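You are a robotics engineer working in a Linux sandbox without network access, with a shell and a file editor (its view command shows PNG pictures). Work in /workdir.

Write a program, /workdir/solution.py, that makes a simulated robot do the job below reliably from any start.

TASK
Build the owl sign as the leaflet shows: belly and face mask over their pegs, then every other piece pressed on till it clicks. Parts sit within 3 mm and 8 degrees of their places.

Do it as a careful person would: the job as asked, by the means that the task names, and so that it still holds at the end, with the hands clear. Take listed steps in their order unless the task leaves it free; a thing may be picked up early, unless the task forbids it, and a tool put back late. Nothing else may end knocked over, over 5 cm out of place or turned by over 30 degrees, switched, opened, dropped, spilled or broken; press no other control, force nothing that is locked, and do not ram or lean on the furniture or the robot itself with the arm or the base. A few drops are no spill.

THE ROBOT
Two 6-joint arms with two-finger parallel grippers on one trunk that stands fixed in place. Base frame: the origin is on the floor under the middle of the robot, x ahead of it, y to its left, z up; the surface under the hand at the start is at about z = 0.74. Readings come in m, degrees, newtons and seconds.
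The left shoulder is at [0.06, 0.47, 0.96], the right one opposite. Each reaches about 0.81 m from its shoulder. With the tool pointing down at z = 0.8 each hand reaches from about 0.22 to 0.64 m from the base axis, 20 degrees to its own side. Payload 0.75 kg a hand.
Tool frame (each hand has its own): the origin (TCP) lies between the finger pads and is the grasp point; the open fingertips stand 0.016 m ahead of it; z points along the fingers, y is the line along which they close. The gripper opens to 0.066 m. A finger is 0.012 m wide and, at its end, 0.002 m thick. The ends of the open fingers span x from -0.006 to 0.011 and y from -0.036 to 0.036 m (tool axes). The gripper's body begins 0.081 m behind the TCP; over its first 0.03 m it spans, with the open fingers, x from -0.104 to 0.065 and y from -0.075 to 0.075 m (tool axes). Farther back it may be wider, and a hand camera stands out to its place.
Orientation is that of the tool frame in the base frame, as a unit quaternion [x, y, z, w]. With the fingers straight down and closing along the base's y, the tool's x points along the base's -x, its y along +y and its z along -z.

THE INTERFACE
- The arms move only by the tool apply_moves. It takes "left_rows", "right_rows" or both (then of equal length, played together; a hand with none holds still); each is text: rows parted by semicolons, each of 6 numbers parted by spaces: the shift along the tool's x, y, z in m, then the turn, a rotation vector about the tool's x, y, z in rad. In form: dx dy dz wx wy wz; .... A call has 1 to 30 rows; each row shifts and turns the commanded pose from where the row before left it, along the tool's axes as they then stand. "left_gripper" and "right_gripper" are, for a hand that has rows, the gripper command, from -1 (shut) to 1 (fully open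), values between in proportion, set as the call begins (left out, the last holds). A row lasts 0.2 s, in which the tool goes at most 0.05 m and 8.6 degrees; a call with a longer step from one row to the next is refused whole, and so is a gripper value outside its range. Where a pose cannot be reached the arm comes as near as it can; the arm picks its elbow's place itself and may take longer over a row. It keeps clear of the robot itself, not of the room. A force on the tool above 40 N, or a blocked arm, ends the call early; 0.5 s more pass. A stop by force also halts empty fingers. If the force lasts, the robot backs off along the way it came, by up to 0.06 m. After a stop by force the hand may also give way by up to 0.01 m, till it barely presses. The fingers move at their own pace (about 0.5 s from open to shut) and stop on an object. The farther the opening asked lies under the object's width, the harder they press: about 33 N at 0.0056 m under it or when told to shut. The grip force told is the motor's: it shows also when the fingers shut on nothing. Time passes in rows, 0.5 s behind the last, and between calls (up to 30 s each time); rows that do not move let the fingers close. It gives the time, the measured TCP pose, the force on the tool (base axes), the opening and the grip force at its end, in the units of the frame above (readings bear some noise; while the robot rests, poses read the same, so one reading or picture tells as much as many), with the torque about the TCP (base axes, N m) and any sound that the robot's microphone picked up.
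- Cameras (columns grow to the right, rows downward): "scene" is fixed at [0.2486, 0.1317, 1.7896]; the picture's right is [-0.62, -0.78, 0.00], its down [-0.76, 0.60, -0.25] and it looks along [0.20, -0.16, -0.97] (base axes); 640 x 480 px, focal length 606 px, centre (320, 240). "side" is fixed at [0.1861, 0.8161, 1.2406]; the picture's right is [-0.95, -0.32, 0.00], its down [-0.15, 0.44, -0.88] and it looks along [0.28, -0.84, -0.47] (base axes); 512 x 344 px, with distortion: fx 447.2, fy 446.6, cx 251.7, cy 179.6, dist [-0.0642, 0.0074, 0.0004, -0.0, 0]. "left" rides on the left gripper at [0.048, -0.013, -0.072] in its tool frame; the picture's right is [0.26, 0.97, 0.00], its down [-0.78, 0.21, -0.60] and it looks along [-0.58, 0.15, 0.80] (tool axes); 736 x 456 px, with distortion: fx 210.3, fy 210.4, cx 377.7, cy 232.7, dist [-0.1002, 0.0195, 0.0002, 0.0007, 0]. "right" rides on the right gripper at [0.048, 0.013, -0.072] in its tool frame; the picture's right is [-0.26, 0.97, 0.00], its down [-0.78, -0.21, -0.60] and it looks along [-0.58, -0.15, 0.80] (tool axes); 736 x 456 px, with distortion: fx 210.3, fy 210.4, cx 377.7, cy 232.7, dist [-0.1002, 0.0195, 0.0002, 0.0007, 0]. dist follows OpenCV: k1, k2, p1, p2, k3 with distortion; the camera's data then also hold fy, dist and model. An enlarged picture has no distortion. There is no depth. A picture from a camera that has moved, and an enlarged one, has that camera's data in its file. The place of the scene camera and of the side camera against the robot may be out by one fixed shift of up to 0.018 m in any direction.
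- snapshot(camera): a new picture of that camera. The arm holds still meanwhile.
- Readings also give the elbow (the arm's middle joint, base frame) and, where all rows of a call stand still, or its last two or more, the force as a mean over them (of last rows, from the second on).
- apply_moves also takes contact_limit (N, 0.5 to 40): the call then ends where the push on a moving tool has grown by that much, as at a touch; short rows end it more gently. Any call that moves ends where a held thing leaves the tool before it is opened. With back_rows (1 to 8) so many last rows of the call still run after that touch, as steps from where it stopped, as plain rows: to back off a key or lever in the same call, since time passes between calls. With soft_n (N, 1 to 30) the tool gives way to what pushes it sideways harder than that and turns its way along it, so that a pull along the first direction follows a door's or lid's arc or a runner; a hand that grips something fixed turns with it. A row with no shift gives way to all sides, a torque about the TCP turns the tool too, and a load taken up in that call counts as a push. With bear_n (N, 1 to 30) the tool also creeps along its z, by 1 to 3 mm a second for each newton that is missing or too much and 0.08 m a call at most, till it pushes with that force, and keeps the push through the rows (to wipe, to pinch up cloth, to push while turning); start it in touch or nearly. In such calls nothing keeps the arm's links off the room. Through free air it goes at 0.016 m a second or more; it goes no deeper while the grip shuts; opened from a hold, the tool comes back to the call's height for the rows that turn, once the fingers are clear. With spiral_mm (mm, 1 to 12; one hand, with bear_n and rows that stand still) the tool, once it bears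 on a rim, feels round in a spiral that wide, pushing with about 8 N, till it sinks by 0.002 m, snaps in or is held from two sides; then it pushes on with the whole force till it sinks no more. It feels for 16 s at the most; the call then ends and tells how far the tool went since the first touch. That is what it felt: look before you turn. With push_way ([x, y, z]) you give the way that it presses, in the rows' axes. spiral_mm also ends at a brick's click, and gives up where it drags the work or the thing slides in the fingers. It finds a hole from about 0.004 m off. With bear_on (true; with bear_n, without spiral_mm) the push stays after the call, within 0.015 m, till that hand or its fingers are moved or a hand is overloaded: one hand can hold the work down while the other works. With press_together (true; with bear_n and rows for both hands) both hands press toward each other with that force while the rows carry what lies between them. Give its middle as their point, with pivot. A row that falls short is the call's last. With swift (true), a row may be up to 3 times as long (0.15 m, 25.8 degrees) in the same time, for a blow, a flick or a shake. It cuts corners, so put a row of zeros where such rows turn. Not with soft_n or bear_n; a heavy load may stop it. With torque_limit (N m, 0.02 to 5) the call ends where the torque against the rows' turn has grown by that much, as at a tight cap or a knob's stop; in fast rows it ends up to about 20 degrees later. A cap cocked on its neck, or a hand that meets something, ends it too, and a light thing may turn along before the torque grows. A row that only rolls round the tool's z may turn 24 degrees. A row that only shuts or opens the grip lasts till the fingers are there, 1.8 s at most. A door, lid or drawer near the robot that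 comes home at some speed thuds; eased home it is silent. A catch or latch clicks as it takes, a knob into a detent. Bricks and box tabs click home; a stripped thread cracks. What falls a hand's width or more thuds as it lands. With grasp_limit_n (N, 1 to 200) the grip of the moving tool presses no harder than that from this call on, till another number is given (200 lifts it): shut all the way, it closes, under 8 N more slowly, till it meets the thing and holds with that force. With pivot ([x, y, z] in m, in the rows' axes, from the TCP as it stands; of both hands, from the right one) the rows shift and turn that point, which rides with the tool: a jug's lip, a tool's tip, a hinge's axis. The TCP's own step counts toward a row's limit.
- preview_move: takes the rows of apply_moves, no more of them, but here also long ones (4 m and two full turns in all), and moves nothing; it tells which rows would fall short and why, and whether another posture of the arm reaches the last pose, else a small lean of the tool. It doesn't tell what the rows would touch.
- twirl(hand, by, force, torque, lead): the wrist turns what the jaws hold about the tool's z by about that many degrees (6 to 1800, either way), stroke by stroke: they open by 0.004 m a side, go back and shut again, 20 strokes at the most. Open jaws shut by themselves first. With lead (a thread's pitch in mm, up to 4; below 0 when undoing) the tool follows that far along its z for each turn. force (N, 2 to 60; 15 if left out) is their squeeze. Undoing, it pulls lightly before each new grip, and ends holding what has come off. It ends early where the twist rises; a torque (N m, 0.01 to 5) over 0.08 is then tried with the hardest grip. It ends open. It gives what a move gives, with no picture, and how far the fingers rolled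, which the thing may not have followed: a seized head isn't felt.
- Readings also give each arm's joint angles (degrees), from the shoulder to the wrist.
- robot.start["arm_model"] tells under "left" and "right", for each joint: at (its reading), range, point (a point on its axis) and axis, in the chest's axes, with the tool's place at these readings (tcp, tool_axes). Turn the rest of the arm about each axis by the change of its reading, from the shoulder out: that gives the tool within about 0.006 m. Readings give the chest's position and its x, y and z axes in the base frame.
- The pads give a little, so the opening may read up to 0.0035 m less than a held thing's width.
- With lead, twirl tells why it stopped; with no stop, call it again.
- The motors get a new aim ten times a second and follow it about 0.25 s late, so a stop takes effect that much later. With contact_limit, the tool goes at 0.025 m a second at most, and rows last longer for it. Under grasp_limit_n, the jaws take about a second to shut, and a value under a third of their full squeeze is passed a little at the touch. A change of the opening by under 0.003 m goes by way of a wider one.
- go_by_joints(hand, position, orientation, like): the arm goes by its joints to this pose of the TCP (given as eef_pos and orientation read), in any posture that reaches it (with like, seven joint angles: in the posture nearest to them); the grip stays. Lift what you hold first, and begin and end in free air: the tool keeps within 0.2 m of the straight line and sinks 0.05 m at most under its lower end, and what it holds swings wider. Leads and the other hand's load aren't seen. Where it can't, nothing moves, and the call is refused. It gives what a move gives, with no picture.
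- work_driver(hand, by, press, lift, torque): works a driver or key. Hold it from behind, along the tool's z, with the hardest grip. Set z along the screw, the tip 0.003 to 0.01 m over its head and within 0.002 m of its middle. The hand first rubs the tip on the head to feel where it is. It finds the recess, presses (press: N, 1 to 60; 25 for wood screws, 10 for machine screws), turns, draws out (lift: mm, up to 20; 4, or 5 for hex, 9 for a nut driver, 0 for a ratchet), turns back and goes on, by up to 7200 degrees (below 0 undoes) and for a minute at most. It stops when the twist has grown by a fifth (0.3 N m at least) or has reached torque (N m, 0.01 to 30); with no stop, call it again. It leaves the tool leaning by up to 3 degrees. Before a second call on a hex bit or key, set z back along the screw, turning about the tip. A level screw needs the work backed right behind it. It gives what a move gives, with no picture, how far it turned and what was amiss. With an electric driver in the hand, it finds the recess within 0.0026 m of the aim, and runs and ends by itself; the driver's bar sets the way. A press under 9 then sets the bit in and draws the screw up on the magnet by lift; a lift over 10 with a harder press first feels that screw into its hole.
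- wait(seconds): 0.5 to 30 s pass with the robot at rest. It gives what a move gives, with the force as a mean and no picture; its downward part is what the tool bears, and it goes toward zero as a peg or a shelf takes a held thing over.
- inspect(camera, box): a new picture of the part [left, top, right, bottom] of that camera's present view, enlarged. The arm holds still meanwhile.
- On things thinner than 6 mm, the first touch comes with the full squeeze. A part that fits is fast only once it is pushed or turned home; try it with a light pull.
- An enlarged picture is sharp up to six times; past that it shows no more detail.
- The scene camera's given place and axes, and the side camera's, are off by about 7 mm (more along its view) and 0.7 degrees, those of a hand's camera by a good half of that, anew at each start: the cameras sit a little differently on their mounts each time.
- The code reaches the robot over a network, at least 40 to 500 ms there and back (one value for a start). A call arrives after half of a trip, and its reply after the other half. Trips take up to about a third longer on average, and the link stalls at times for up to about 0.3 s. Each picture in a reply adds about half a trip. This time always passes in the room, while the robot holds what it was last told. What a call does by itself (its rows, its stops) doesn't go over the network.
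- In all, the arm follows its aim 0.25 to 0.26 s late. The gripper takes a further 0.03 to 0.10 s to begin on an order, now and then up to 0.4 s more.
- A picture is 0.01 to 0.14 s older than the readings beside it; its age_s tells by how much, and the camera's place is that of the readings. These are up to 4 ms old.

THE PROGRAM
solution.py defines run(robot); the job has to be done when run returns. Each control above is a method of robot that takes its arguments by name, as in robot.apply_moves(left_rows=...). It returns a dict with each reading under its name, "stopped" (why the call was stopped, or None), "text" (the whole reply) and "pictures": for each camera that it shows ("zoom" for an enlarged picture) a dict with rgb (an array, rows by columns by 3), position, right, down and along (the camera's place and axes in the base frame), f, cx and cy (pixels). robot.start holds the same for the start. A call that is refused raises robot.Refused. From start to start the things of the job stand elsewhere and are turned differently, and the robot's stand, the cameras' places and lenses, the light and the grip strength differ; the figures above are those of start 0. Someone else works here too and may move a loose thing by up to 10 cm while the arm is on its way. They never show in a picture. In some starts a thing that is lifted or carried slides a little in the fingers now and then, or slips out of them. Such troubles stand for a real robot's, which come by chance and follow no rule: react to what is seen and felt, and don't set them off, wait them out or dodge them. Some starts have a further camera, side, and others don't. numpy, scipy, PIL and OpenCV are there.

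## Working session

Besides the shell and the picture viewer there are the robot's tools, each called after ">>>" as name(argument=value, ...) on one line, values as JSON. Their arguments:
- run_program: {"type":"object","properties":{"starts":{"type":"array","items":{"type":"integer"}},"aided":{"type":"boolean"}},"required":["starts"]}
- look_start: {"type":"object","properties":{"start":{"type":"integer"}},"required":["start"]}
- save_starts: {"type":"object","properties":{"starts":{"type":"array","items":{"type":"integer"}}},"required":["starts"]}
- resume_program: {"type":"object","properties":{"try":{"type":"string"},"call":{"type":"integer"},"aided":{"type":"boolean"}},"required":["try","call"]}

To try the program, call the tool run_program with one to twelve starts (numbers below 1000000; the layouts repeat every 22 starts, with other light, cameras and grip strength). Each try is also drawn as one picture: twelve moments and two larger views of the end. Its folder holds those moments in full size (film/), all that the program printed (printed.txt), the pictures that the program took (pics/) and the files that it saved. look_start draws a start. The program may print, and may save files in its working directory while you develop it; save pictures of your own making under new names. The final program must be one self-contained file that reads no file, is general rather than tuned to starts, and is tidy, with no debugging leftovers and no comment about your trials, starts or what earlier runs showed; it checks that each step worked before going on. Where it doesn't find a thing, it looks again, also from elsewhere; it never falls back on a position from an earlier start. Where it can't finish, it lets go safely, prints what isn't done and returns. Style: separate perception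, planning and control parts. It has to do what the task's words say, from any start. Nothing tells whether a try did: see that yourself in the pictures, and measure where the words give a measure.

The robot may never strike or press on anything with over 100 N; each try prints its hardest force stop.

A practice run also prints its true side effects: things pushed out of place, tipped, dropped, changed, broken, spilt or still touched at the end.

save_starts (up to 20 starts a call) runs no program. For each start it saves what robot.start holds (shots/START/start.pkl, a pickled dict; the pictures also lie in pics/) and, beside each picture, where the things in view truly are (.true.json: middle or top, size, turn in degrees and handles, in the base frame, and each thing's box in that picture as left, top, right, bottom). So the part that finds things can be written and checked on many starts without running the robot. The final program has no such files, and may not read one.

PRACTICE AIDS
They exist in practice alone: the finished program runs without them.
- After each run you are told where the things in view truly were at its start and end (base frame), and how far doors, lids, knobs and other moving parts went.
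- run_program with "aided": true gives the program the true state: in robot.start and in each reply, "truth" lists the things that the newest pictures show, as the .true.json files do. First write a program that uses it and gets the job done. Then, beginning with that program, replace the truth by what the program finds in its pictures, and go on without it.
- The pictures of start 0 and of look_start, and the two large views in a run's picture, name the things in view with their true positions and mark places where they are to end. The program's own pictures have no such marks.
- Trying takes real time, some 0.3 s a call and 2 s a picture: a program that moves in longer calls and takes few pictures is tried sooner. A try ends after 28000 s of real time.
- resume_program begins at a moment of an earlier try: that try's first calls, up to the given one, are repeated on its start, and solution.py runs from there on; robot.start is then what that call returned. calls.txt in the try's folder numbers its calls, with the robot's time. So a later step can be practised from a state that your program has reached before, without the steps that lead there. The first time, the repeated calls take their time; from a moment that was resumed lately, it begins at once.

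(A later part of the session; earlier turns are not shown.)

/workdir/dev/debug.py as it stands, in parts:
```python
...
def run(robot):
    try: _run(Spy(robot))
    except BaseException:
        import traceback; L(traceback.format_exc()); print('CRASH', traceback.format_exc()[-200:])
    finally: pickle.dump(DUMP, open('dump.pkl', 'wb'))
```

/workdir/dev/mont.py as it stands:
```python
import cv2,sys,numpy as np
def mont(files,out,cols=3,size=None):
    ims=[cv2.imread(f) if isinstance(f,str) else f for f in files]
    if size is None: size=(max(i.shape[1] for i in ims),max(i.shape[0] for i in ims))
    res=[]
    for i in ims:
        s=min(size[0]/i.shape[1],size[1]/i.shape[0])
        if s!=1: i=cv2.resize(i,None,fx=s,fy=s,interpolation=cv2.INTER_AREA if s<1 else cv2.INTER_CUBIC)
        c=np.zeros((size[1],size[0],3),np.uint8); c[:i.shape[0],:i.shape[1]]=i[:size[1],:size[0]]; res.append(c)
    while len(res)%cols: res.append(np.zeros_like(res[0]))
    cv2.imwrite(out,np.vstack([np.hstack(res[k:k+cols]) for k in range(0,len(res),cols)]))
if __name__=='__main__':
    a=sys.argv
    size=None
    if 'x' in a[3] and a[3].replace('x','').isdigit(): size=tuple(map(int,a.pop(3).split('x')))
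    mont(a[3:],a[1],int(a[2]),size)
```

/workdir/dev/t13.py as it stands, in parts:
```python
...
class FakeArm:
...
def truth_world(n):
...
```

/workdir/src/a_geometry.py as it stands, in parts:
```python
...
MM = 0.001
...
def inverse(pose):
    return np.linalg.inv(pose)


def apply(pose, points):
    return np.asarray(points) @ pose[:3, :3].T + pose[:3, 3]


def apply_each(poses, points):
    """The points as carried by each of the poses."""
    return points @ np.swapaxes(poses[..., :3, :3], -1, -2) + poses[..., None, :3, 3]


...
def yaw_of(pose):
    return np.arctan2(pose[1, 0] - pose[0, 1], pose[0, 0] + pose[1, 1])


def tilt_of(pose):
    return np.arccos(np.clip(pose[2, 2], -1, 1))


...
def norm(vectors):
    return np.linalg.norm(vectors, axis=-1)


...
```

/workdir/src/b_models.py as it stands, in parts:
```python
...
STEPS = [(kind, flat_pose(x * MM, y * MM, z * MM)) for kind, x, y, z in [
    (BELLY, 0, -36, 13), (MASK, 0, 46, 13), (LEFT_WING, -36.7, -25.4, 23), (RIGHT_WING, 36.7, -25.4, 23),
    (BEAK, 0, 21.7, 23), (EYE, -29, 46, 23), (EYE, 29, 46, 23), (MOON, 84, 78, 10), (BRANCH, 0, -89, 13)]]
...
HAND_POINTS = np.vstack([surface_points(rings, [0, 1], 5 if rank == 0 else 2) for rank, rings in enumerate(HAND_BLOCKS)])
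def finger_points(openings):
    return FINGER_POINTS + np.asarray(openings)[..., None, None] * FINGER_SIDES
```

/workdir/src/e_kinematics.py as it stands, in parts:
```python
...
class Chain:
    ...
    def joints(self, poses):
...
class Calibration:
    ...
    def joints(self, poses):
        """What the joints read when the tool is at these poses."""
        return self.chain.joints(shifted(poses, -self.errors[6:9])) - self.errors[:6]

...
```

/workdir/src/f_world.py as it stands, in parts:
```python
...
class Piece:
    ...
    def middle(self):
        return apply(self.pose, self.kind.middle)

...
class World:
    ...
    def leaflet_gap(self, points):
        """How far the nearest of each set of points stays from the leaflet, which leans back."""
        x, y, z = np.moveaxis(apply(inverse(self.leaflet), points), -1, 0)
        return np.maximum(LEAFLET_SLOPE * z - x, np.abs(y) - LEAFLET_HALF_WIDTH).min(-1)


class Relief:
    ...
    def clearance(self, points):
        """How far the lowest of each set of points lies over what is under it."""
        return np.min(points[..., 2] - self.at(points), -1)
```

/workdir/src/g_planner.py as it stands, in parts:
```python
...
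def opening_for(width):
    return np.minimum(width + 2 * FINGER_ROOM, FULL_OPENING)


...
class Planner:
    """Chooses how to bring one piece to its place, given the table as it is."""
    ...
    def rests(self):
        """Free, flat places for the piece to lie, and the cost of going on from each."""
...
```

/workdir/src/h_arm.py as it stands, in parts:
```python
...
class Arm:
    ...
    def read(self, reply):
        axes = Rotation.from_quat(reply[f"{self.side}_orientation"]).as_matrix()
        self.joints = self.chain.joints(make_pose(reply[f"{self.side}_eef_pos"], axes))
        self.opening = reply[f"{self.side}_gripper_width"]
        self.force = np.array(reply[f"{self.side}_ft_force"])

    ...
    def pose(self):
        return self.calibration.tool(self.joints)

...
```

View /workdir/start0/pics/000_scene.png

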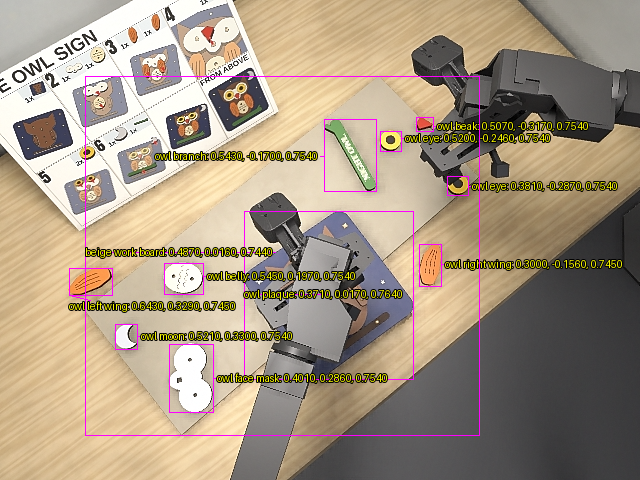

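```bash
cd /workdir && ls; ls runs | tail -20; ls runs/020_start*/ | head -40; cat dev/lib.py dev/t13.py dev/lay.py; python3 dev/lay.py 2>/dev/null | head -60
```

```text
dev
pics
runs
shots
solution.py
src
start0
view
011_start226
011_start228
011_start229
011_start233
011_start237
011_start238
011_start239
012_start7
013_start7
014_start7
015_start11
015_start7
016_start11
016_start7
017_start7
018_start11
018_start7
019_start11
020_start4
020_start8
runs/020_start4/:
calls.txt
dump.pkl
film
film.png
o0009_plaque.jpg
o0011_plaque.jpg
o0014_plaque.jpg
o0017_plaque.jpg
o0019_plaque.jpg
o0024_plaque.jpg
o0026_plaque.jpg
o0028_plaque.jpg
o0030_plaque.jpg
o0032_plaque.jpg
o0037_piece.jpg
out.txt
pics
printed.txt
solution.py

runs/020_start8/:
calls.txt
dump.pkl
film
film.png
o0009_plaque.jpg
o0011_plaque.jpg
o0013_plaque.jpg
o0016_plaque.jpg
o0018_plaque.jpg
o0024_plaque.jpg
o0026_plaque.jpg
o0029_plaque.jpg
o0031_plaque.jpg
o0033_plaque.jpg
o0037_piece.jpg
o0048_load.jpg
o0050_load.jpg
o0051_plaque.jpg
import sys,glob,pickle,time,json
for f in sorted(glob.glob('/workdir/src/*.py')): exec(compile(open(f).read(),f,'exec'))
np.set_printoptions(precision=2,suppress=True,linewidth=200)
sys.path.insert(0,'/workdir/dev')
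from mont import mont
def draw(view,m,pose,blocked=None,reach=.001,im=None):
    if im is None: im=view.rgb.astype(np.uint8)[:,:,::-1].copy()
    e=Edges(view,view.blocked if blocked is None else blocked,m,pose,reach)
    if not len(e.index): return im
    r=e.misses(pose); px=view.project(apply(pose,e.points))
    for p,a,b,s in zip(px,r,e.strength,e.scale):
        cv2.circle(im,tuple(np.rint(p*16).astype(int).tolist()),20,(0,255,0) if abs(a)<max(1,.00025*s) and b>.3 else (0,0,255),-1,cv2.LINE_AA,4)
    return im
def rpose(r,h): return make_pose(r[h+'_eef_pos'],Rotation.from_quat(r[h+'_orientation']).as_matrix())
def dd(a,b):
    d=difference(a,b); return np.r_[d[:3]*1e3,np.degrees(d[3:])]
def to_view(d):
    v=View.__new__(View); v.__dict__.update(d); v.rgb=v.rgb.astype(np.float32); return v
def load_mosaic(f):
    d,t=pickle.load(open(f,'rb')); return to_view(d),t
exec(open('/workdir/dev/lib.py').read())
class FakeArm:
    def __init__(s,S,h):
        s.side=h; s.chain=Chain(S['arm_model'][h],S['chest position']); s.mount=inverse(rpose(S,h))@View(S['pictures'][h]).given_pose; s.strain=lambda P:s.chain.strain(s.chain.joints(P))
def truth_world(n):
    T={}
    for cam in ('scene','side','left','right'):
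        for t in json.load(open(f'/workdir/shots/{n}/pics/000_{cam}.true.json'))['things']: T[(t['name'],tuple(t['centre']))]=t
    T=list(T.values()); g=lambda s:[t for t in T if s in t['name']]
    p,b=g('plaque')[0],g('board')[0]; lf=g('leaflet')
    W=World(flat_pose(*p['centre'][:2],.759,np.radians(p['yaw'])),flat_pose(*b['centre'][:2],.749,np.radians(b['yaw']+90)),flat_pose(lf[0]['centre'][0]-.085,lf[0]['centre'][1],.74,0) if lf else flat_pose(b['centre'][0]+.23,0,.74))
    for k in KINDS:
        for t in g(k.name):
            c=np.array(t['centre']); loc=apply(inverse(W.board),c); out=np.array([np.sign(loc[0]),0,0]) if abs(loc[0])-.135>abs(loc[1])-.34 else np.array([0,np.sign(loc[1]),0])
            R=turn(np.cross(UP,W.board[:3,:3]@out)*np.radians(t['tilt'] if t['tilt']<80 else 0))@turn(UP*np.radians(t['yaw']))
            W.loose.append(Piece(k,make_pose(c-R@np.r_[(k.ring.min(0)+k.ring.max(0))[:2]/2,-.005],R)))
    return W
if __name__=='__main__':
  for n in (map(int,sys.argv[1:]) if len(sys.argv)>1 else range(22)):
    S=pickle.load(open(f'shots/{n}/start.pkl','rb')); arms=[FakeArm(S,h) for h in('left','right')]; W=truth_world(n); s=''; t0=time.time()
    for k,place in STEPS:
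        c=[p for p in W.loose if p.kind is k]
        if not c: continue
        P=Planner(W,arms,c[0],place); b=P.pick()
        if b.arm is None: s+=f"**{k.name[:6]} NONE pick{min(P.picking(a)[1].min() for a in arms):.0f} place{min(v.min() for v in P.onward_costs.values()):.0f}** "
        else:
            G=inverse(c[0].pose)@b.pose; direct=P.placing_cost(b.arm,G[None],np.array([b.width]))[0]
            s+=f"{k.name[:3]}:{b.arm.side[0]}{b.cost:.0f}{'' if direct<b.cost else 'R'}({np.degrees(np.arcsin(-G[2,0])):.0f}) "
        W.loose.remove(c[0]); W.done.append((k,place))
    print(n,s,f'{time.time()-t0:.1f}s')
import json,numpy as np
PL={'belly':(0,-36),'face mask':(0,46),'left wing':(-36,-27),'right wing':(36,-27),'beak':(0,22),'eye':(0,46),'moon':(84,78),'branch':(0,-89)}
SH=np.array([[.06,.47],[.06,-.47]])
for n in range(22):
    T={}
    for cam in ('scene','side','left','right'):
        try: d=json.load(open(f'/workdir/shots/{n}/pics/000_{cam}.true.json'))
        except: continue
        for t in d['things']: T[(t['name'],tuple(t['centre']))]=t
    T=list(T.values()); p=[t for t in T if 'plaque' in t['name']][0]; a=np.radians(p['yaw']); R=np.array([[np.cos(a),-np.sin(a)],[np.sin(a),np.cos(a)]])
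    s=f"{n:2d} P({p['centre'][0]:.2f},{p['centre'][1]:.2f},{p['yaw']:4.0f}) "
    for t in sorted(T,key=lambda t:t['name']):
        k=t['name'][4:]
        if k in PL:
            g=np.array(p['centre'][:2])+R@np.array(PL[k])/1e3
            d0=np.linalg.norm(SH-t['centre'][:2],axis=1); d1=np.linalg.norm(SH-g,axis=1); h=np.argmin(np.maximum(d0,d1))
            s+=f"{k[:2]+k[-1]}:{'LR'[h]}{d0[h]*100:.0f}/{d1[h]*100:.0f}{'t%d'%t['tilt'] if t['tilt']>3 else ''} "
    print(s)
 0 P(0.37,0.02, -93) bek:R47/59 bey:L56/53 brh:R57/54 eye:R37/60 eye:R51/60 fak:L39/58 leg:L60/50 mon:L48/66 rig:R40/53 
 1 P(0.48,-0.08, -91) bek:R64/59 bey:L68/67t11 brh:R28/51t6 eye:R41/60 eye:R51/60 fak:L53/72 leg:L46/65 mon:R66/58 rig:R37/53t17 
 2 P(0.49,0.03, -90) bek:R42/67 bey:L37/59 brh:R61/60t9 eye:R32/69 eye:R52/69 fak:L60/65 leg:L48/57 mon:R72/65t17 rig:R51/61 
 3 P(0.53,-0.02, -89) bek:R51/66 bey:L41/66t20 brh:R61/58t9 eye:R40/68 eye:R35/68t28 fak:L47/71 leg:L41/64t15 mon:L68/79 rig:R38/60t8 
 4 P(0.49,-0.04,  -2) bek:R46/63 bey:L57/69 brh:R33/55t23 eye:R54/65 eye:R52/65 fak:L37/63 leg:L39/66t11 mon:L61/68 rig:R62/62t10 
 5 P(0.48,0.08, -89) bek:L60/59t90 bey:L29/55 brh:R56/64 eye:L71/60 eye:R51/72 fak:L65/60 leg:L53/53 mon:L43/69 rig:R39/64t9 
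 6 P(0.46,-0.07, -91) bek:R60/58 bey:L50/65 brh:R42/51t39 eye:R45/60 eye:R62/60t27 fak:L57/70 leg:L44/63t12 mon:L71/79 rig:R49/52 
 7 P(0.52,0.01,  -5) bek:R39/68 bey:R56/64 brh:R46/60 eye:R57/70 eye:R34/70 fak:L58/62 leg:L46/64 mon:L48/68 rig:R43/67 
 8 P(0.49,0.03, -90) bek:L70/63 bey:L40/59t17 brh:R55/60 eye:R34/69 eye:R49/69 fak:L58/65t9 leg:L47/57 mon:L49/73 rig:R40/61 
 9 P(0.43,-0.11,  62) bek:R60/51 bey:R69/53 brh:R58/55t7 eye:R36/51 eye:R66/51t25 fak:L44/65 leg:L72/73t11 mon:L44/58 rig:R40/56t12 
10 P(0.37,0.07,   6) bek:R32/64 bey:L54/53 brh:R51/56 eye:R46/66 eye:R42/66 fak:L56/46 leg:L68/51 mon:L69/49 rig:R69/63 
11 P(0.50,0.03, -89) bek:R42/68 bey:L53/59 brh:R54/61 eye:R50/70 eye:R33/70 fak:L61/65 leg:L58/57t14 mon:L46/73 rig:R44/62 
12 P(0.49,-0.03, -90) bek:R53/63 bey:L47/63t11 brh:R39/56 eye:R71/65 eye:R54/65 fak:L66/69t8 leg:L54/61 mon:R73/62 rig:R58/57 
13 P(0.52,0.02,-179) bek:L63/65 bey:L41/61t11 brh:R59/74 eye:R54/64 eye:R56/64 fak:L57/67 leg:L47/64t11 mon:L58/64t29 rig:R47/67 
14 P(0.49,0.03, -90) bek:R40/67 bey:L44/59 brh:R55/60 eye:R69/69 eye:R37/69 fak:L55/65 leg:L40/57 mon:L67/73t20 rig:R50/61 
15 P(0.46,-0.09, -92) bek:R66/57 bey:L49/67 brh:R48/49 eye:R67/58 eye:R35/58 fak:L69/72 leg:L49/65 mon:L53/81 rig:R48/51 
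16 P(0.49,0.03, -90) bek:R59/67 bey:L48/59 brh:R54/60 eye:L60/65 eye:R36/69 fak:L40/65t7 leg:L39/57 mon:L69/73 rig:R55/61 
17 P(0.42,-0.01, 170) bek:R32/56t38 bey:L72/57 brh:R50/66 eye:R49/54 eye:R61/54 fak:L64/63 leg:L41/61 mon:L45/60 rig:R29/59 
18 P(0.54,0.03, -90) bek:R59/70 bey:L39/63 brh:R72/63 eye:R54/72 eye:R33/72 fak:L61/69 leg:L58/61 mon:L58/77 rig:R37/64 
19 P(0.54,-0.03, -90) bek:R42/67t40 bey:L42/66 brh:R56/59 eye:R69/69 eye:R43/69 fak:L68/72t10 leg:L48/64 mon:L56/80 rig:R39/61 
20 P(0.41,0.04,  -2) bek:R49/64 bey:L33/58 brh:R36/54 eye:R67/66 eye:R43/66t19 fak:L62/52t11 leg:L46/55t10 mon:L50/56 rig:R44/62 
21 P(0.48,0.03, -90) bek:R41/67t36 bey:L37/58 brh:R61/60 eye:R58/68 eye:R47/68 fak:L55/64 leg:L58/56 mon:R66/65 rig:R34/61t27 
```

```bash
cd /workdir && tail -75 runs/020_start8/out.txt | cut -c1-210; python3 dev/t13.py
```

```text
  75  181.0  mv l approach<hover<run p [540.6  82.8 799.7] err [ 0.4 -0.5 -1.4  0.1 -0.2  0.3] F [-5.   2.5  0.8] w 51.4
  76  182.0  cr l approach<hover err [ 0.3 -0.8  4.1  0.1 -0.3 -0. ] F [-1.3  0.7  1.4] w 51.4
  77  183.0  cr l approach<hover err [ 0.5 -0.2  1.8  0.1 -0.1 -0.1] F [-1.5  0.7  1.8] w 51.4
  78  184.0  cr l lower<run err [ 0.1 -0.1 13.   0.3  0.1  0. ] F [-4.5  1.9  0.8] w 51.4
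  79  185.0  cr l lower<run err [ 0.1  0.3 11.   0.2  0.3  0.2] F [-2.9  1.7  1.8] w 51.4
  80  186.0  cr l lower<run err [ 0.3  0.  10.1  0.1  0.2  0.1] F [-1.8  2.1  1.3] w 51.4
  81  187.0  cr l lower<run err [-0.3 -0.2  6.1  0.3  0.3 -0. ] F [-3.3  1.9  1. ] w 51.4
  82  188.1  cr l lower<run err [ 0.1 -0.1  3.9  0.3  0.3 -0. ] F [-1.3  0.5  0.2] w 51.4
  83  189.1  cr l lower<run err [ 0.3  0.   2.6  0.2  0.  -0.1] F [-0.3 -1.   0.4] w 51.4
  84  190.1  cr l lower<run err [ 0.4 -0.   1.   0.2  0.  -0.1] F [ 0.9 -0.8  0. ] w 51.4
  84  190.1 left 0.000975987577130466
  85  191.7  grip l let_go<run<run p [540.2  83.  779.8] F [-2.4  1.8  0.6] w 56.2 0.1
  86  194.3  mv l let_go<run<run p [540.7  83.8 821.5] err [ 0.4  0.8 -3.4  0.3  0.8  0.1] F [ 2.2 -2.3 -1.9] w 56.2
  87  194.3 piece face mask see_piece<run<run merit 0.96 moved [-0.   0.2  0.1 -0.1  0.5  0.9] at [538.6  41.5 772. ] tilt 0.5 0.2s
  87  194.3 seat [-0.2 -0.   0.1 -0.5 -0.1  0.9]
  88  201.1  mv l park<survey<run p [ 246.8  530.9 1020. ] err [-3.2  0.9  0.  -1.1 -1.9 -0.1] F [3.  0.4 0.5] w 65.9
  92  201.1 survey plaque [492.7  41.5 758.9] -90.2 left wing [440.2 209.2 756.2] t2; right wing [ 318.  -144.2  750.7] t20; eye [ 503.3 -239.9  751.6] t2; eye [ 387.3 -355.2  747.2] t0; moon [548.  418.9 751.8
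  92  201.1 pick left wing cost 1.6 left q [-40.  42.  85.  12.  60.  46.] tip [ 0.8  6.  -4.2] lean -10 w 33.8 0.0s
  93  212.0  mv l travel<take<fetch p [436.5 212.3 802. ] err [ -3.8   2.7 -10.3   0.6   1.3   0.1] F [-2.6  1.8  0.7] w 65.9
  94  212.0 piece left wing see_piece<take<fetch merit 1.18 moved [-1.   0.1  2.5 -0.1 -0.4  0.2] at [438.8 209.4 758.7] tilt 2.0 0.1s
  94  212.0 pick left wing cost 0.2 left q [-40.  42.  85.  12.  59.  46.] tip [ 0.7  6.  -6.6] lean -10 w 33.8 0.0s
  95  214.0  mv l approach<take<fetch p [439.5 209.5 786.7] err [ 0.6 -0.2  2.3 -0.1 -0.3  0.1] F [ 0.7 -0.3  0.9] w 43.8
  96  215.4  cr l approach<take err [-0.9  1.4  1.   0.3  0.3 -0.1] F [-2.1  1.5  0.6] w 43.8
  97  216.4  cr l approach<take err [-1.2  1.7 -0.5  0.4  0.4 -0. ] F [-2.   2.2  1.2] w 43.8
  98  217.4  cr l approach<take err [-0.   0.6 -0.4  0.2  0.2  0.1] F [-3.2  1.9  0.8] w 43.8
  99  218.6  cr l lower<take err [ 0.3 -0.2  1.1  0.1  0.1  0. ] F [-1.2  2.2  1.5] w 43.8
 100  219.6  cr l lower<take err [ 1.6 -1.7  0.7 -0.4 -0.4 -0. ] F [0.7 0.1 0.6] w 43.8
 101  220.8  cr l lower<take err [ 1.2 -1.6  4.  -0.4 -0.2 -0.2] F [ 0.8 -0.6  1.7] w 43.8
 102  222.0  cr l lower<take err [-0.  -0.8 -0.9 -0.   0.1 -0.3] F [-2.4  1.8  4.6] w 43.8
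 103  223.8  grip l take<fetch<run p [438.8 208.9 766.3] F [-2.4  1.2  5.1] w 32.9 30.6
 104  226.0  mv l take<fetch<run p [439.4 208.9 794.7] err [ 0.6 -0.  -1.6 -0.1 -0.2 -0.4] F [ 0.1 -0.4 -2.9] w 32.9
 105  226.0 load left wing sup 0.75 n 101 e 0.18 moved [-0.6  0.2 -0.1 -0.3  1.2  0.3] tilt 1.2 tip [ 0.7  4.8 -7.8]
 106  231.4  mv l travel<hover<run p [469.   78.5 824.8] err [ 2.6  0.6  2.5 -0.1 -0.1  0.1] F [-3.3  2.9  0.3] w 32.9
 107  231.4 load left wing sup 0.86 n 112 e 0.31 moved [-0.9  0.3 -0.3  0.4  0.2 -0.1] tilt 0.4 tip [ 0.6  4.9 -7.7]
 108  231.4 plaque see_plaque<hover<run sup 0.99 n 407 e 0.18 moved [-0.3  0.3 -0.  -0.   0.   0. ] 0.1s
 109  233.6  mv l approach<hover<run p [467.4  77.3 806. ] err [ 1.  -1.   0.6  0.  -0.   0.2] F [ 0.2 -0.9  0. ] w 32.9
 110  234.8  cr l approach<hover err [ 0.3 -0.9  4.  -0.1 -0.2  0.2] F [ 0.  -0.7  0.6] w 32.9
 111  235.8  cr l approach<hover err [-0.8  0.2  1.2  0.   0.1  0.2] F [-0.2 -0.1  0.4] w 32.9
 112  236.8  cr l lower<run err [-1.   0.1  6.2  0.1  0.1  0.2] F [-0.7  0.9  0.1] w 32.9
 113  237.9  cr l lower<run err [-0.7 -0.2  5.8 -0.   0.2 -0.4] F [-3.2  3.1  4.7] w 32.9
 114  238.9  cr l lower<run err [ 1.   0.1  3.3 -0.   0.2 -0.4] F [-1.3  1.1  2.7] w 32.9
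 115  239.9  cr l lower<run err [ 1.   0.1 -0.   0.1  0.1  0.1] F [-0.3 -0.3  1.5] w 32.9
 115  239.9 left -2.3205747231802576e-05
 116  241.5  grip l let_go<run<run p [466.3  78.5 790. ] F [ 1.8 -1.1  0.6] w 38.2 0.0
 117  244.1  mv l let_go<run<run p [465.1  78.4 830.5] err [-1.2 -0.1 -4.6  0.6  0.6 -0.5] F [ 0.  -0.7 -1.2] w 38.2
 118  244.1 piece left wing see_piece<run<run merit 0.87 moved [ 0.1  0.6  1.5 -1.6 -0.3  0.5] at [467.2  79.2 783.5] tilt 1.5 0.2s
 118  244.1 seat [-0.6  0.1  1.5  0.3 -1.6  0.5]
 121  258.7  mv l travel<run<run p [465.3  82.6 827.6] err [ 0.9 -0.5  5.  -0.3 -0.6  0.2] F [-1.2  1.3  0.7] w 0.1
 122  260.3  mv l approach<run<run p [466.   83.2 812.8] err [ 1.6  0.1  3.2 -0.3 -0.2  0.1] F [0.  0.6 1.1] w 0.1
 123  261.7  cr l approach<run err [0.4 1.2 0.5 0.1 0.3 0.1] F [-1.7  1.5  0.5] w 0.1
 124  264.3   TEXT ['heard: snap'] None
 124  264.3  bear (4, 10) moved [ 1.5 -1.9 -4.  -0.5 -0.5  0. ] p [466.4  82.4 799.1] F [-1.5  2.6  6.3]
 125  266.9  bear (8, 10) moved [ 0.1 -0.1 -0.1 -0.   0.  -0. ] p [466.5  82.3 799. ] F [-2.9  1.8  9.9]
 126  269.5  bear (12, 10) moved [ 1.3 -1.1 -0.1 -0.3 -0.5  0.1] p [467.8  81.3 799. ] F [-4.7  3.2 13.6]
 127  272.1  bear (18, 10) moved [ 0.3 -0.2 -0.1 -0.2 -0.1  0. ] p [468.1  81.1 798.9] F [-3.   4.4 18.5]
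 128  274.7  bear (25, 10) moved [ 0.3 -0.7 -0.1 -0.2 -0.3  0. ] p [468.4  80.4 798.8] F [-7.1  6.1 23.9]
 129  277.5  mv l run<run<_run_code p [464.5  84.5 810.9] err [ -3.9   4.1 -27.9   1.5   1.9  -0.2] F [ 1.3 -0.3 -2.2] w 0.1
 130  279.3  grip l run<run<_run_code p [465.5  83.5 815.7] F [ 2.8 -2.7 -1.1] w 65.9 0.0
 131  279.3 piece left wing see_piece<run<run merit 1.06 moved [ 0.9 -1.7 -1.   1.9 -0.4 -0.3] at [468.1  77.5 782.5] tilt 0.8 0.1s
 131  279.3 seat [1.1 1.  0.5 0.7 0.4 0.2]
 131  279.3 pick right wing cost inf 0.0s
 131  279.3 Traceback (most recent call last):
  File "solution.py", line 1606, in run
    try: _run(Spy(robot))
         ~~~~^^^^^^^^^^^^
  File "solution.py", line 1500, in run
    arm, load = b.fetch(piece, place)
                ~~~~~~~^^^^^^^^^^^^^^
  File "solution.py", line 1470, in fetch
    arm, load = self.take(piece, place)
                ~~~~~~~~~^^^^^^^^^^^^^^
  File "solution.py", line 1433, in take
    raise Setback(f"no grasp of the {piece.kind.name} is within reach")
<run_path>.Setback: no grasp of the right wing is within reach

0 bel:l2(-0) fac:l0(-5) lef:l2(-5) rig:r0(-10) bea:r0(-10) eye:r0(-20) eye:r0(-10) **moon NONE pick0 place0** bra:r0(-5)  1.5s
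1 bel:l12R(45) fac:l5R(-0) lef:l4R(-0) rig:r1(-5) bea:r5R(-25) eye:r0(-20) eye:r0(-10) moo:r2(-30) bra:r0(-5)  2.4s
2 bel:l1(-15) fac:l5R(5) lef:l0(-10) rig:r4R(5) bea:r1(-30) eye:r4R(-5) eye:r5R(-0) moo:l6R(5) bra:r5R(-20)  3.3s
3 bel:l3(-30) fac:l8R(-0) lef:l2(-30) rig:r0(-20) bea:r5R(-10) eye:r4(-40) eye:r5R(-15) moo:l12R(-35) bra:r5R(-25)  2.8s
4 bel:l5(-35) fac:l0(-15) lef:l4R(-10) rig:r2(-35) bea:l1(-25) eye:r0(-20) eye:r4(-25) moo:l6R(-20) bra:r2(-10)  2.0s
5 bel:l3(-0) fac:l5R(-25) lef:l0R(-0) rig:r4R(-5) bea:l3R(-10) eye:r4R(-15) eye:r3(-35) moo:l7R(5) bra:r1(-20)  1.9s
6 bel:l6(-25) fac:l6R(-0) lef:l6R(-20) rig:r0R(-0) bea:r0(-20) eye:r0(-20) eye:r6R(-40) **moon NONE pickinf place0** bra:r2(-5)  1.9s
7 bel:l8R(5) fac:l0(-15) lef:l2(-30) rig:r8R(5) bea:r2(-30) eye:r3(-35) eye:r5R(-0) moo:l3(-30) bra:r0(-10)  1.5s
8 bel:l1R(-15) fac:l6R(-25) lef:l0(-10) rig:r3(15) bea:l8R(40) eye:r5(-40) eye:r1(-30) moo:l6R(-5) bra:r1(-5)  2.0s
9 bel:l4R(-0) fac:l1(-25) **left w NONE pickinf place0** rig:r0(-0) bea:r0(-15) eye:r0R(-0) eye:r9R(45) moo:l0(10) bra:r0(10)  1.4s
10 bel:l2R(-0) fac:l0(-0) lef:l6R(-35) **right  NONE pickinf place0** bea:r1(-30) eye:r2(-20) eye:r1(-35) moo:l7R(-35) bra:r0(5)  1.3s
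11 bel:l3(-15) fac:l6R(-15) lef:l1(-25) rig:r1(-25) bea:r2(-35) eye:r5R(-0) eye:r2(-30) moo:l6R(-5) bra:r2(-10)  1.5s
12 bel:l3(-25) **face m NONE pickinf place0** lef:l1(-20) rig:r2(-0) bea:r2(-20) eye:r11R(45) eye:r4R(-20) moo:l5R(-5) bra:r1(-0)  1.8s
13 bel:l3(-20) fac:l2(-35) lef:l2(-35) rig:r4(-30) bea:r4(-30) eye:r5R(-0) eye:r0(-20) moo:l2(-30) bra:r5R(10)  2.9s
14 bel:l1(-15) fac:l3(-25) lef:l0(-10) rig:r1(-15) bea:r5(-40) eye:r8R(35) eye:r1(-30) **moon NONE pickinf place0** bra:r2(-5)  2.2s
15 bel:l6R(5) **face m NONE pickinf place0** lef:l3(-40) rig:r0R(-0) bea:r6R(-25) eye:r6R(-30) eye:r0(-5) moo:l5R(5) bra:r0R(-0)  4.1s
16 bel:l1(-15) fac:l1(-30) lef:l0(-10) rig:l4R(-10) bea:r5R(-15) eye:r4R(5) eye:r1(-35) moo:l10R(35) bra:r0(-10)  3.9s
17 **belly NONE pickinf place2** fac:l4R(-25) lef:l1(-20) rig:r2(5) bea:r5R(-35) eye:r0(5) eye:r1(-10) moo:l1(-15) bra:r5R(-0)  2.2s
18 bel:l2(-25) fac:l8R(10) lef:r4R(-0) rig:r5R(-0) bea:r5R(-15) eye:r5R(-0) eye:r4(-35) moo:l9R(10) **branch NONE pickinf place0**  4.2s
19 bel:l5R(-0) **face m NONE pickinf place1** lef:l2(-35) rig:r1(-25) bea:r1(-35) eye:r7(40) eye:r2(-30) moo:l7R(5) bra:r0(-10)  2.4s
20 bel:l4(5) fac:l4(-25) lef:l0(5) rig:r1(-20) bea:r2(20) eye:r6R(-35) eye:r2(-25) moo:l0(-10) bra:r0R(-0)  1.5s
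21 bel:l1(-10) fac:l1(-25) lef:l1(-15) rig:r2(-20) bea:r5R(-15) eye:r4(-40) eye:r3(-30) moo:l6R(5) **branch NONE pickinf place0**  2.1s
```

```bash
cd /workdir && cat dev/mont.py && python3 - <<'E'
import subprocess
fs=[f'shots/{n}/pics/000_scene.png' for n in (6,9,10,12,14,15,17,18,19,21,5,1)]
subprocess.run(['python3','dev/mont.py','view/far.png','3','640x480']+fs)
E
```

```text
import cv2,sys,numpy as np
def mont(files,out,cols=3,size=None):
    ims=[cv2.imread(f) if isinstance(f,str) else f for f in files]
    if size is None: size=(max(i.shape[1] for i in ims),max(i.shape[0] for i in ims))
    res=[]
    for i in ims:
        s=min(size[0]/i.shape[1],size[1]/i.shape[0])
        if s!=1: i=cv2.resize(i,None,fx=s,fy=s,interpolation=cv2.INTER_AREA if s<1 else cv2.INTER_CUBIC)
        c=np.zeros((size[1],size[0],3),np.uint8); c[:i.shape[0],:i.shape[1]]=i[:size[1],:size[0]]; res.append(c)
    while len(res)%cols: res.append(np.zeros_like(res[0]))
    cv2.imwrite(out,np.vstack([np.hstack(res[k:k+cols]) for k in range(0,len(res),cols)]))
if __name__=='__main__':
    a=sys.argv
    size=None
    if 'x' in a[3] and a[3].replace('x','').isdigit(): size=tuple(map(int,a.pop(3).split('x')))
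    mont(a[3:],a[1],int(a[2]),size)
```

View /workdir/view/far.png

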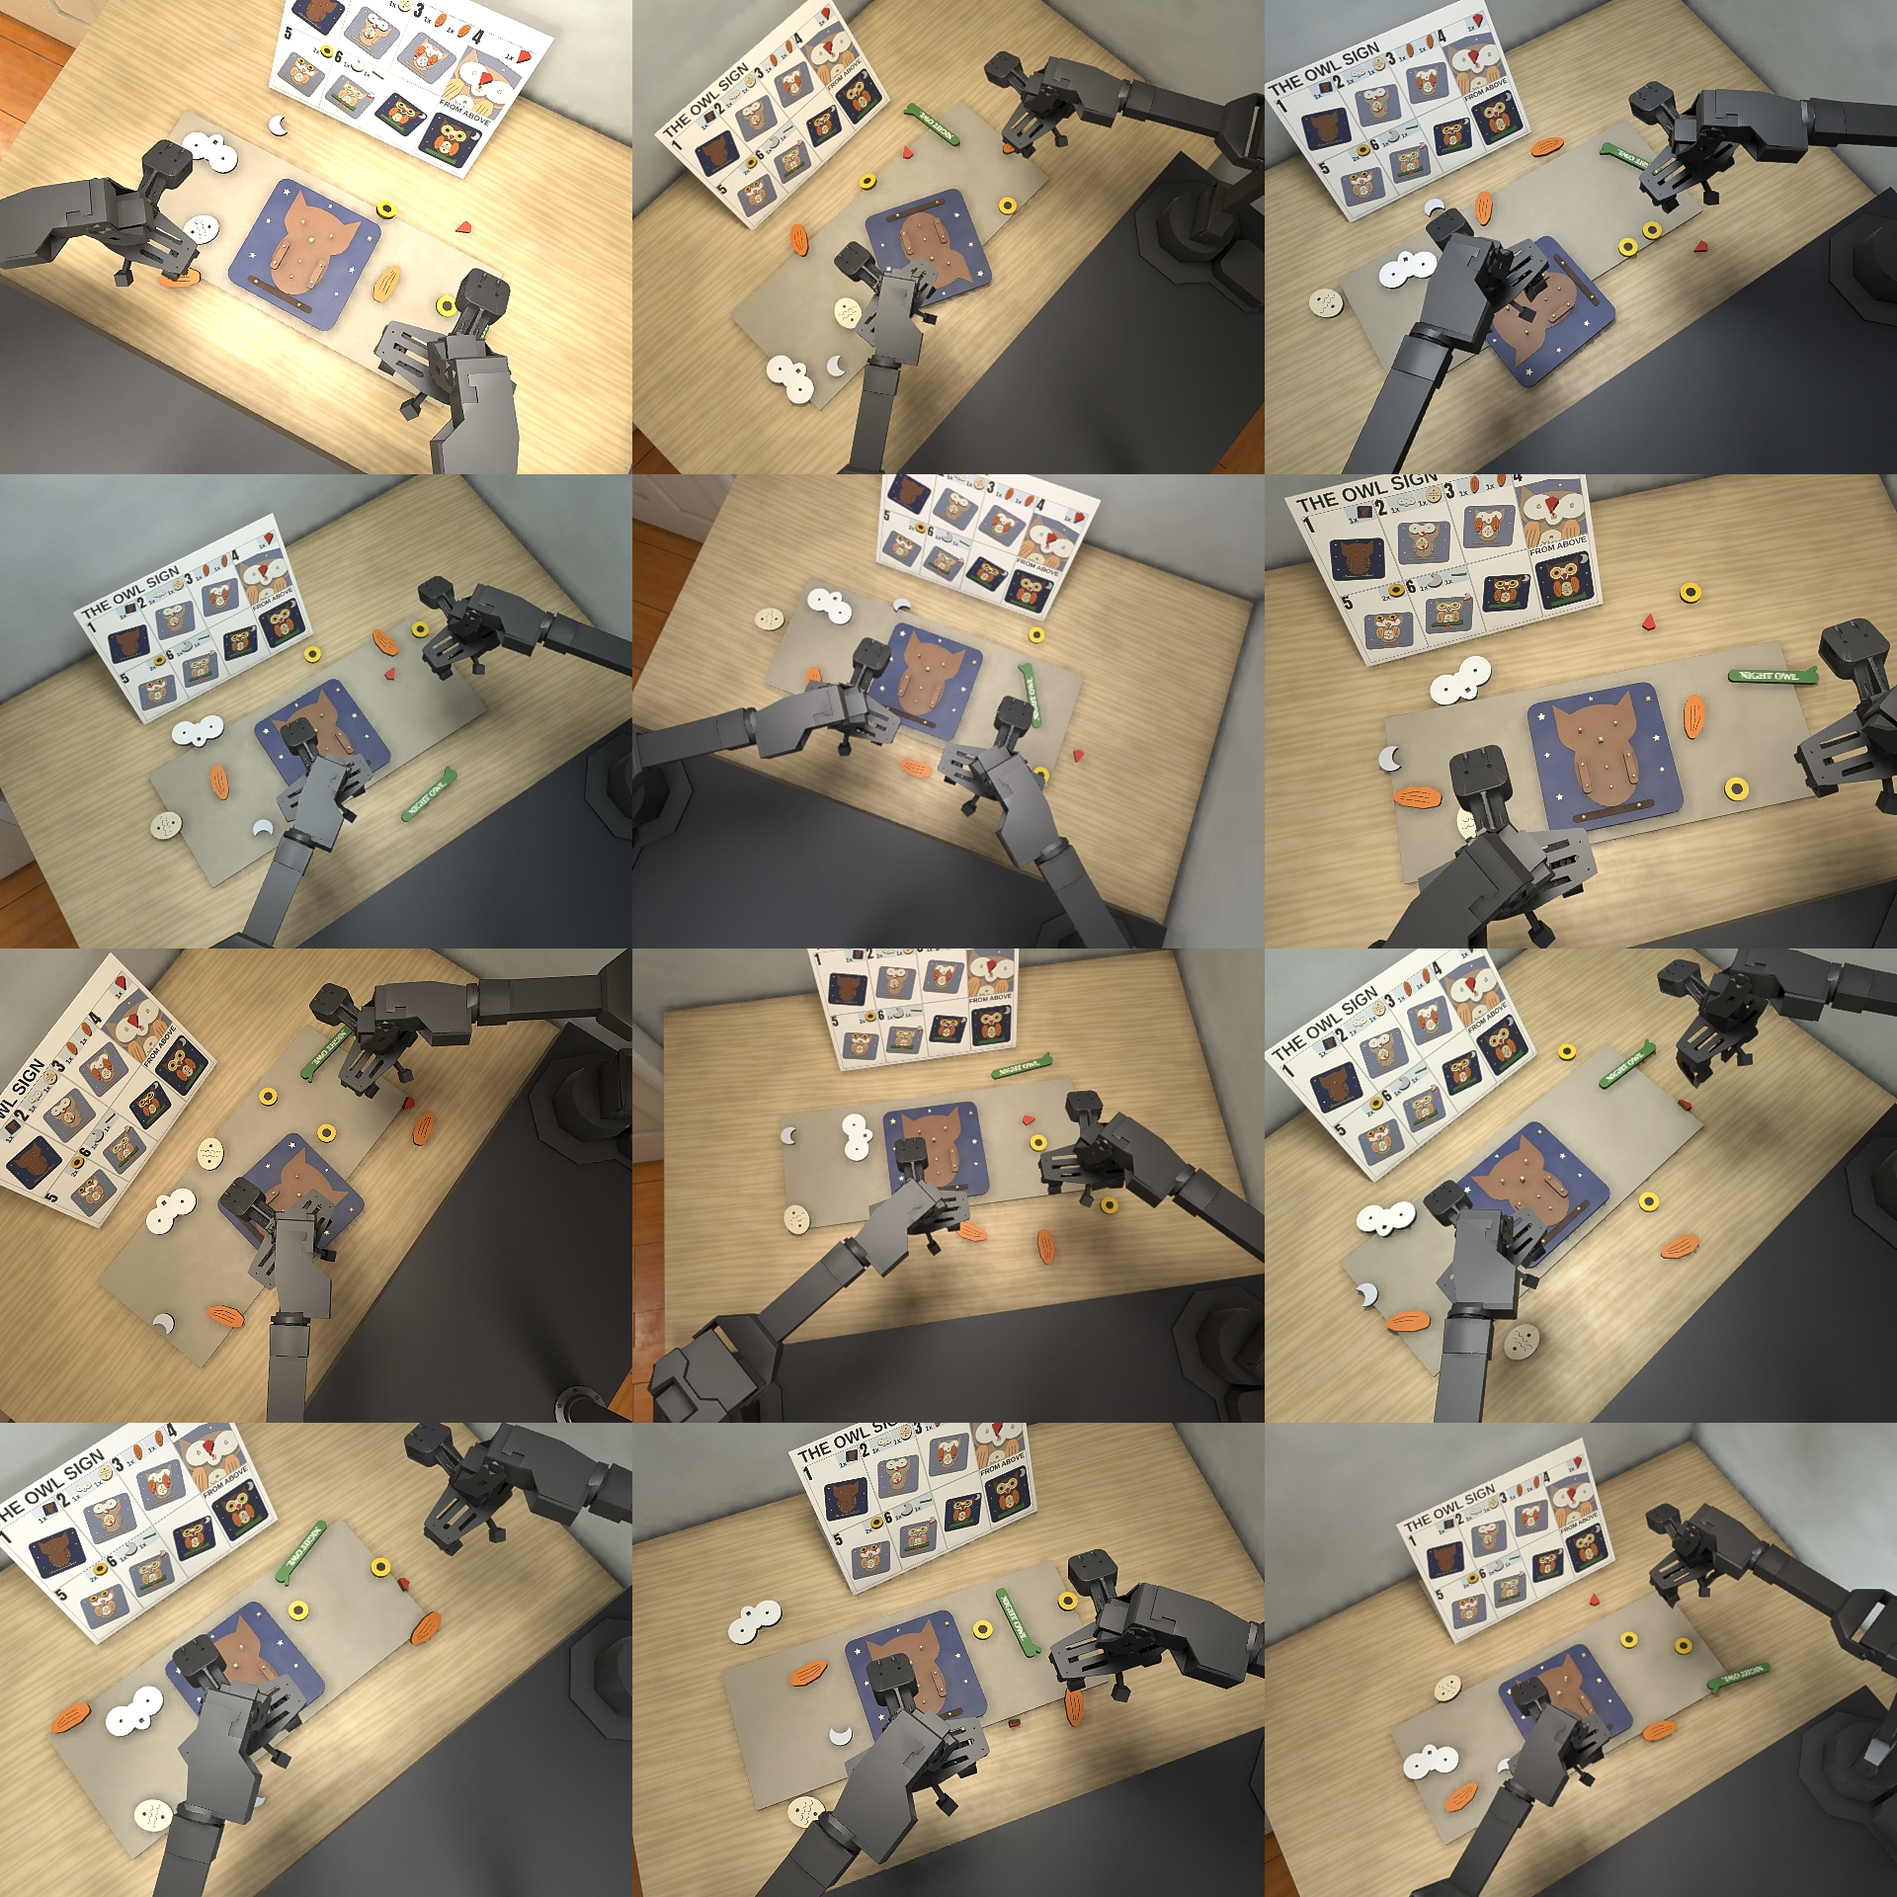

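```bash
cd /workdir && cat > dev/t14.py <<'E'
exec(open('/workdir/dev/t13.py').read().split("if __name__")[0])
cases=[(0,'moon'),(6,'moon'),(9,'left wing'),(10,'right wing'),(12,'face mask'),(14,'moon'),(15,'face mask'),(17,'belly'),(18,'branch'),(19,'face mask'),(21,'branch'),(1,'belly'),(12,'eye'),(8,'beak')]
for n,name in cases:
    S=pickle.load(open(f'shots/{n}/start.pkl','rb')); arms=[FakeArm(S,h) for h in('left','right')]; W=truth_world(n)
    for k,place in STEPS:
        c=[p for p in W.loose if p.kind is k]
        if k.name==name: break
        if c: W.loose.remove(c[0]); W.done.append((k,place))
    p=c[0]; P=Planner(W,arms,p,place)
    a=min(arms,key=lambda a:norm((a.chain.shoulder-p.middle)[:2])); r=(p.middle-a.chain.shoulder)[:2]
    poses=p.pose@P.grasps.poses
    wr=norm(poses[:,:3,3]-a.chain.hand*poses[:,:3,2]-a.chain.shoulder)
    hand=apply_each(poses,HAND_POINTS); room=P.far.clearance(hand); lg=W.leaflet_gap(hand); rise=np.maximum(1.5*MM-P.near.clearance(apply_each(poses,finger_points(opening_for(P.grasps.widths)))),0)
    print(n,name,a.side,p.middle,'dist %.3f'%norm(r),'radial %.0f yaw %.0f tilt %.0f'%(np.degrees(np.arctan2(r[1],r[0])),np.degrees(yaw_of(p.pose)),np.degrees(tilt_of(p.pose))),'board x',apply(inverse(W.board),p.middle)[:2],'leaflet %.3f'%W.leaflet_gap(p.middle[None]),'rests',len(P.rests[0]),np.isfinite(P.rests[1]).sum())
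    for i in np.argsort(wr)[:4]: print('    wrist %.3f lean %.0f room %.0f leaflet %.0f rise %.1f'%(wr[i],np.degrees(np.arcsin(-P.grasps.poses[i,2,0])),room[i]*1e3,lg[i]*1e3,rise[i]*1e3),np.degrees(a.chain.joints(poses[i])).round())
print(a.chain.upper,a.chain.fore,a.chain.hand,np.degrees(a.chain.limits))
E
python3 dev/t14.py
```

```text
0 moon left [0.52 0.33 0.76] dist 0.483 radial -16 yaw 85 tilt 0 board x [0.05 0.31] leaflet 0.200 rests 400 400
    wrist 0.339 lean 45 room 19 leaflet 203 rise 0.0 [ -13.   32.  123. -157.   21.  167.]
    wrist 0.347 lean -40 room 11 leaflet 214 rise 0.0 [ -13.   31.  121. -150.   14.  -21.]
    wrist 0.351 lean 40 room 27 leaflet 191 rise 0.0 [ -13.   31.  121. -148.   13.  157.]
    wrist 0.360 lean -35 room 23 leaflet 205 rise 0.0 [ -13.   31.  118. -122.    7.  -50.]
6 moon left [0.66 0.1  0.75] dist 0.706 radial -32 yaw 145 tilt 0 board x [0.19 0.17] leaflet 0.041 rests 400 400
    wrist 0.568 lean 45 room 10 leaflet 22 rise 0.0 [-29.  65.  52. -29.  22.  38.]
    wrist 0.576 lean -40 room 2 leaflet 29 rise 0.0 [ -29.   66.   47.  -20.   29. -151.]
    wrist 0.577 lean 45 room 10 leaflet 15 rise 0.0 [-26.  67.  47. -40.  31.  56.]
    wrist 0.580 lean 40 room 18 leaflet 13 rise 0.0 [-29.  67.  45. -19.  31.  27.]
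9 left wing left [0.65 0.06 0.76] dist 0.719 radial -35 yaw -118 tilt 11 board x [0.15 0.13] leaflet 0.079 rests 400 199
    wrist 0.595 lean 45 room 30 leaflet 53 rise 0.0 [-35.  71.  33.   1.  41. -10.]
    wrist 0.603 lean 45 room 29 leaflet 45 rise 0.0 [-35.  76.  23.   1.  46. -10.]
    wrist 0.605 lean -40 room 26 leaflet 70 rise 0.0 [-35.  78.  17.  -0.  54. 171.]
    wrist 0.608 lean 45 room 28 leaflet 41 rise 0.0 [-35.  82.  11.   1.  52.  -9.]
10 right wing right [ 0.66 -0.13  0.75] dist 0.693 radial 29 yaw -10 tilt 0 board x [ 0.17 -0.16] leaflet 0.062 rests 400 400
    wrist 0.611 lean 45 room 10 leaflet 19 rise 0.0 [ 18.  84.  11.  43.  66. -73.]
    wrist 0.614 lean 45 room 10 leaflet 16 rise 0.0 [ 19.  84.  11.  43.  66. -73.]
    wrist 0.615 lean -40 room -8 leaflet 19 rise 0.0 [ 19.  83.  11.  37.  68. 110.]
    wrist 0.617 lean 40 room 18 leaflet 18 rise 0.0 [ 19.  83.  11.  37.  68. -70.]
12 face mask left [0.65 0.18 0.76] dist 0.660 radial -26 yaw -111 tilt 8 board x [0.16 0.2 ] leaflet 0.075 rests 400 377
    wrist 0.591 lean 45 room 20 leaflet 29 rise 0.0 [-17.  71.  37. -45.  60.  72.]
    wrist 0.597 lean -40 room 12 leaflet 31 rise 0.0 [ -18.   73.   31.  -39.   64. -114.]
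    wrist 0.600 lean 40 room 28 leaflet 25 rise 0.0 [-18.  74.  27. -38.  65.  64.]
    wrist 0.606 lean 45 room 17 leaflet 37 rise 0.0 [-34.  82.  11.  37.  75. -70.]
14 moon left [0.64 0.14 0.75] dist 0.669 radial -30 yaw 58 tilt 20 board x [0.15 0.11] leaflet 0.086 rests 400 400
    wrist 0.587 lean 45 room 26 leaflet 9 rise 0.0 [-21.  68.  40. -34.  54.  40.]
    wrist 0.597 lean -40 room 17 leaflet 25 rise 0.0 [ -21.   72.   31.  -28.   62. -146.]
    wrist 0.602 lean 40 room 33 leaflet 1 rise 0.0 [-22.  75.  24. -28.  65.  32.]
    wrist 0.613 lean -35 room 28 leaflet 19 rise 0.0 [ -22.   81.   11.  -24.   75. -152.]
15 face mask left [0.65 0.1  0.75] dist 0.691 radial -32 yaw -68 tilt 0 board x [0.17 0.2 ] leaflet 0.054 rests 400 44
    wrist 0.551 lean 45 room 10 leaflet 34 rise 8.5 [-22.  61.  61. -54.  34.  80.]
    wrist 0.557 lean -40 room -8 leaflet 36 rise 8.5 [ -23.   61.   58.  -43.   37. -111.]
    wrist 0.560 lean 40 room 18 leaflet 28 rise 8.5 [-23.  61.  56. -42.  37.  68.]
    wrist 0.567 lean 45 room 10 leaflet 31 rise 8.5 [-20.  64.  52. -52.  44.  83.]
17 belly left [0.61 0.   0.76] dist 0.722 radial -40 yaw 32 tilt 0 board x [0.12 0.  ] leaflet 0.120 rests 400 400
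    wrist 0.575 lean 45 room 10 leaflet 103 rise 0.0 [-39.  65.  48. -13.  22.  17.]
    wrist 0.575 lean 45 room 10 leaflet 114 rise 0.0 [-42.  65.  48.  15.  23. -20.]
    wrist 0.583 lean 45 room 10 leaflet 95 rise 0.0 [-36.  68.  43. -32.  30.  44.]
    wrist 0.584 lean -40 room -9 leaflet 109 rise 0.0 [ -39.   67.   42.   -9.   31. -167.]
18 branch right [ 0.72 -0.21  0.75] dist 0.710 radial 22 yaw -82 tilt 0 board x [ 0.18 -0.23] leaflet 0.055 rests 400 400
    wrist 0.691 lean -30 room 35 leaflet 16 rise 0.0 [10. 81. 11. 30. 87. 90.]
    wrist 0.691 lean 30 room 43 leaflet 13 rise 0.0 [ 10.  81.  11.  30.  87. -89.]
    wrist 0.691 lean 35 room 35 leaflet 17 rise 0.0 [  9.  82.  11.  35.  87. -91.]
    wrist 0.691 lean -35 room 23 leaflet 26 rise 0.0 [ 8. 82. 11. 35. 87. 88.]
19 face mask left [0.69 0.2  0.76] dist 0.680 radial -23 yaw -130 tilt 10 board x [0.14 0.23] leaflet 0.093 rests 400 180
    wrist 0.597 lean 45 room 29 leaflet 65 rise 0.0 [-28.  72.  31.  29.  53. -52.]
    wrist 0.605 lean -40 room 27 leaflet 81 rise 0.0 [-27.  78.  17.  22.  63. 135.]
    wrist 0.609 lean 40 room 37 leaflet 52 rise 0.0 [-27.  81.  11.  22.  66. -43.]
    wrist 0.611 lean 45 room 28 leaflet 55 rise 0.0 [-29.  82.  11.  31.  67. -55.]
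21 branch right [ 0.61 -0.2   0.76] dist 0.616 radial 26 yaw 106 tilt 0 board x [ 0.13 -0.23] leaflet 0.109 rests 400 400
    wrist 0.607 lean -15 room 78 leaflet 40 rise 0.0 [16. 79. 11. 15. 90. 90.]
    wrist 0.607 lean 20 room 61 leaflet 45 rise 0.0 [ 16.  79.  11.  20.  90. -90.]
    wrist 0.607 lean -20 room 67 leaflet 41 rise 0.0 [16. 79. 11. 20. 90. 90.]
    wrist 0.607 lean -10 room 85 leaflet 45 rise 0.0 [16. 78. 11. 10. 90. 91.]
1 belly left [0.64 0.11 0.75] dist 0.686 radial -32 yaw -148 tilt 11 board x [0.16 0.19] leaflet 0.105 rests 400 400
    wrist 0.564 lean 45 room 28 leaflet 89 rise 0.0 [-30.  61.  54. -14.  30.  12.]
    wrist 0.570 lean 45 room 25 leaflet 82 rise 0.0 [-26.  63.  51. -30.  36.  36.]
    wrist 0.574 lean -40 room 16 leaflet 101 rise 0.0 [ -30.   63.   49.  -11.   39. -171.]
    wrist 0.579 lean 40 room 36 leaflet 82 rise 0.0 [-30.  64.  45. -11.  41.   9.]
12 eye right [ 0.67 -0.12  0.75] dist 0.705 radial 30 yaw 97 tilt 0 board x [ 0.18 -0.1 ] leaflet 0.054 rests 400 400
    wrist 0.560 lean 45 room 10 leaflet 45 rise 0.0 [ 28.  63.  56.  22.  18. -27.]
    wrist 0.560 lean 45 room -8 leaflet 61 rise 0.0 [ 32.  63.  56. -23.  18.  29.]
    wrist 0.568 lean -40 room 2 leaflet 54 rise 0.0 [ 28.  64.  52.  14.  25. 161.]
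    wrist 0.568 lean -40 room -8 leaflet 72 rise 0.0 [  32.   64.   52.  -15.   25. -159.]
8 beak left [0.67 0.12 0.75] dist 0.699 radial -30 yaw 55 tilt 0 board x [0.17 0.09] leaflet 0.061 rests 400 400
    wrist 0.548 lean 45 room 10 leaflet 58 rise 0.0 [-29.  60.  62. -19.  14.  23.]
    wrist 0.556 lean -40 room 2 leaflet 67 rise 0.0 [ -29.   61.   58.  -11.   22. -165.]
    wrist 0.561 lean 40 room 18 leaflet 47 rise 0.0 [-29.  61.  56. -10.  23.  14.]
    wrist 0.563 lean 45 room -2 leaflet 84 rise 0.0 [-35.  63.  55.  44.  27. -59.]
0.3058871360485758 0.2999414776252194 0.19982442293173272 [[-175.  175.]
 [-104.   70.]
 [   2.  178.]
 [-175.  175.]
 [-105.  126.]
 [-175.  175.]]
```

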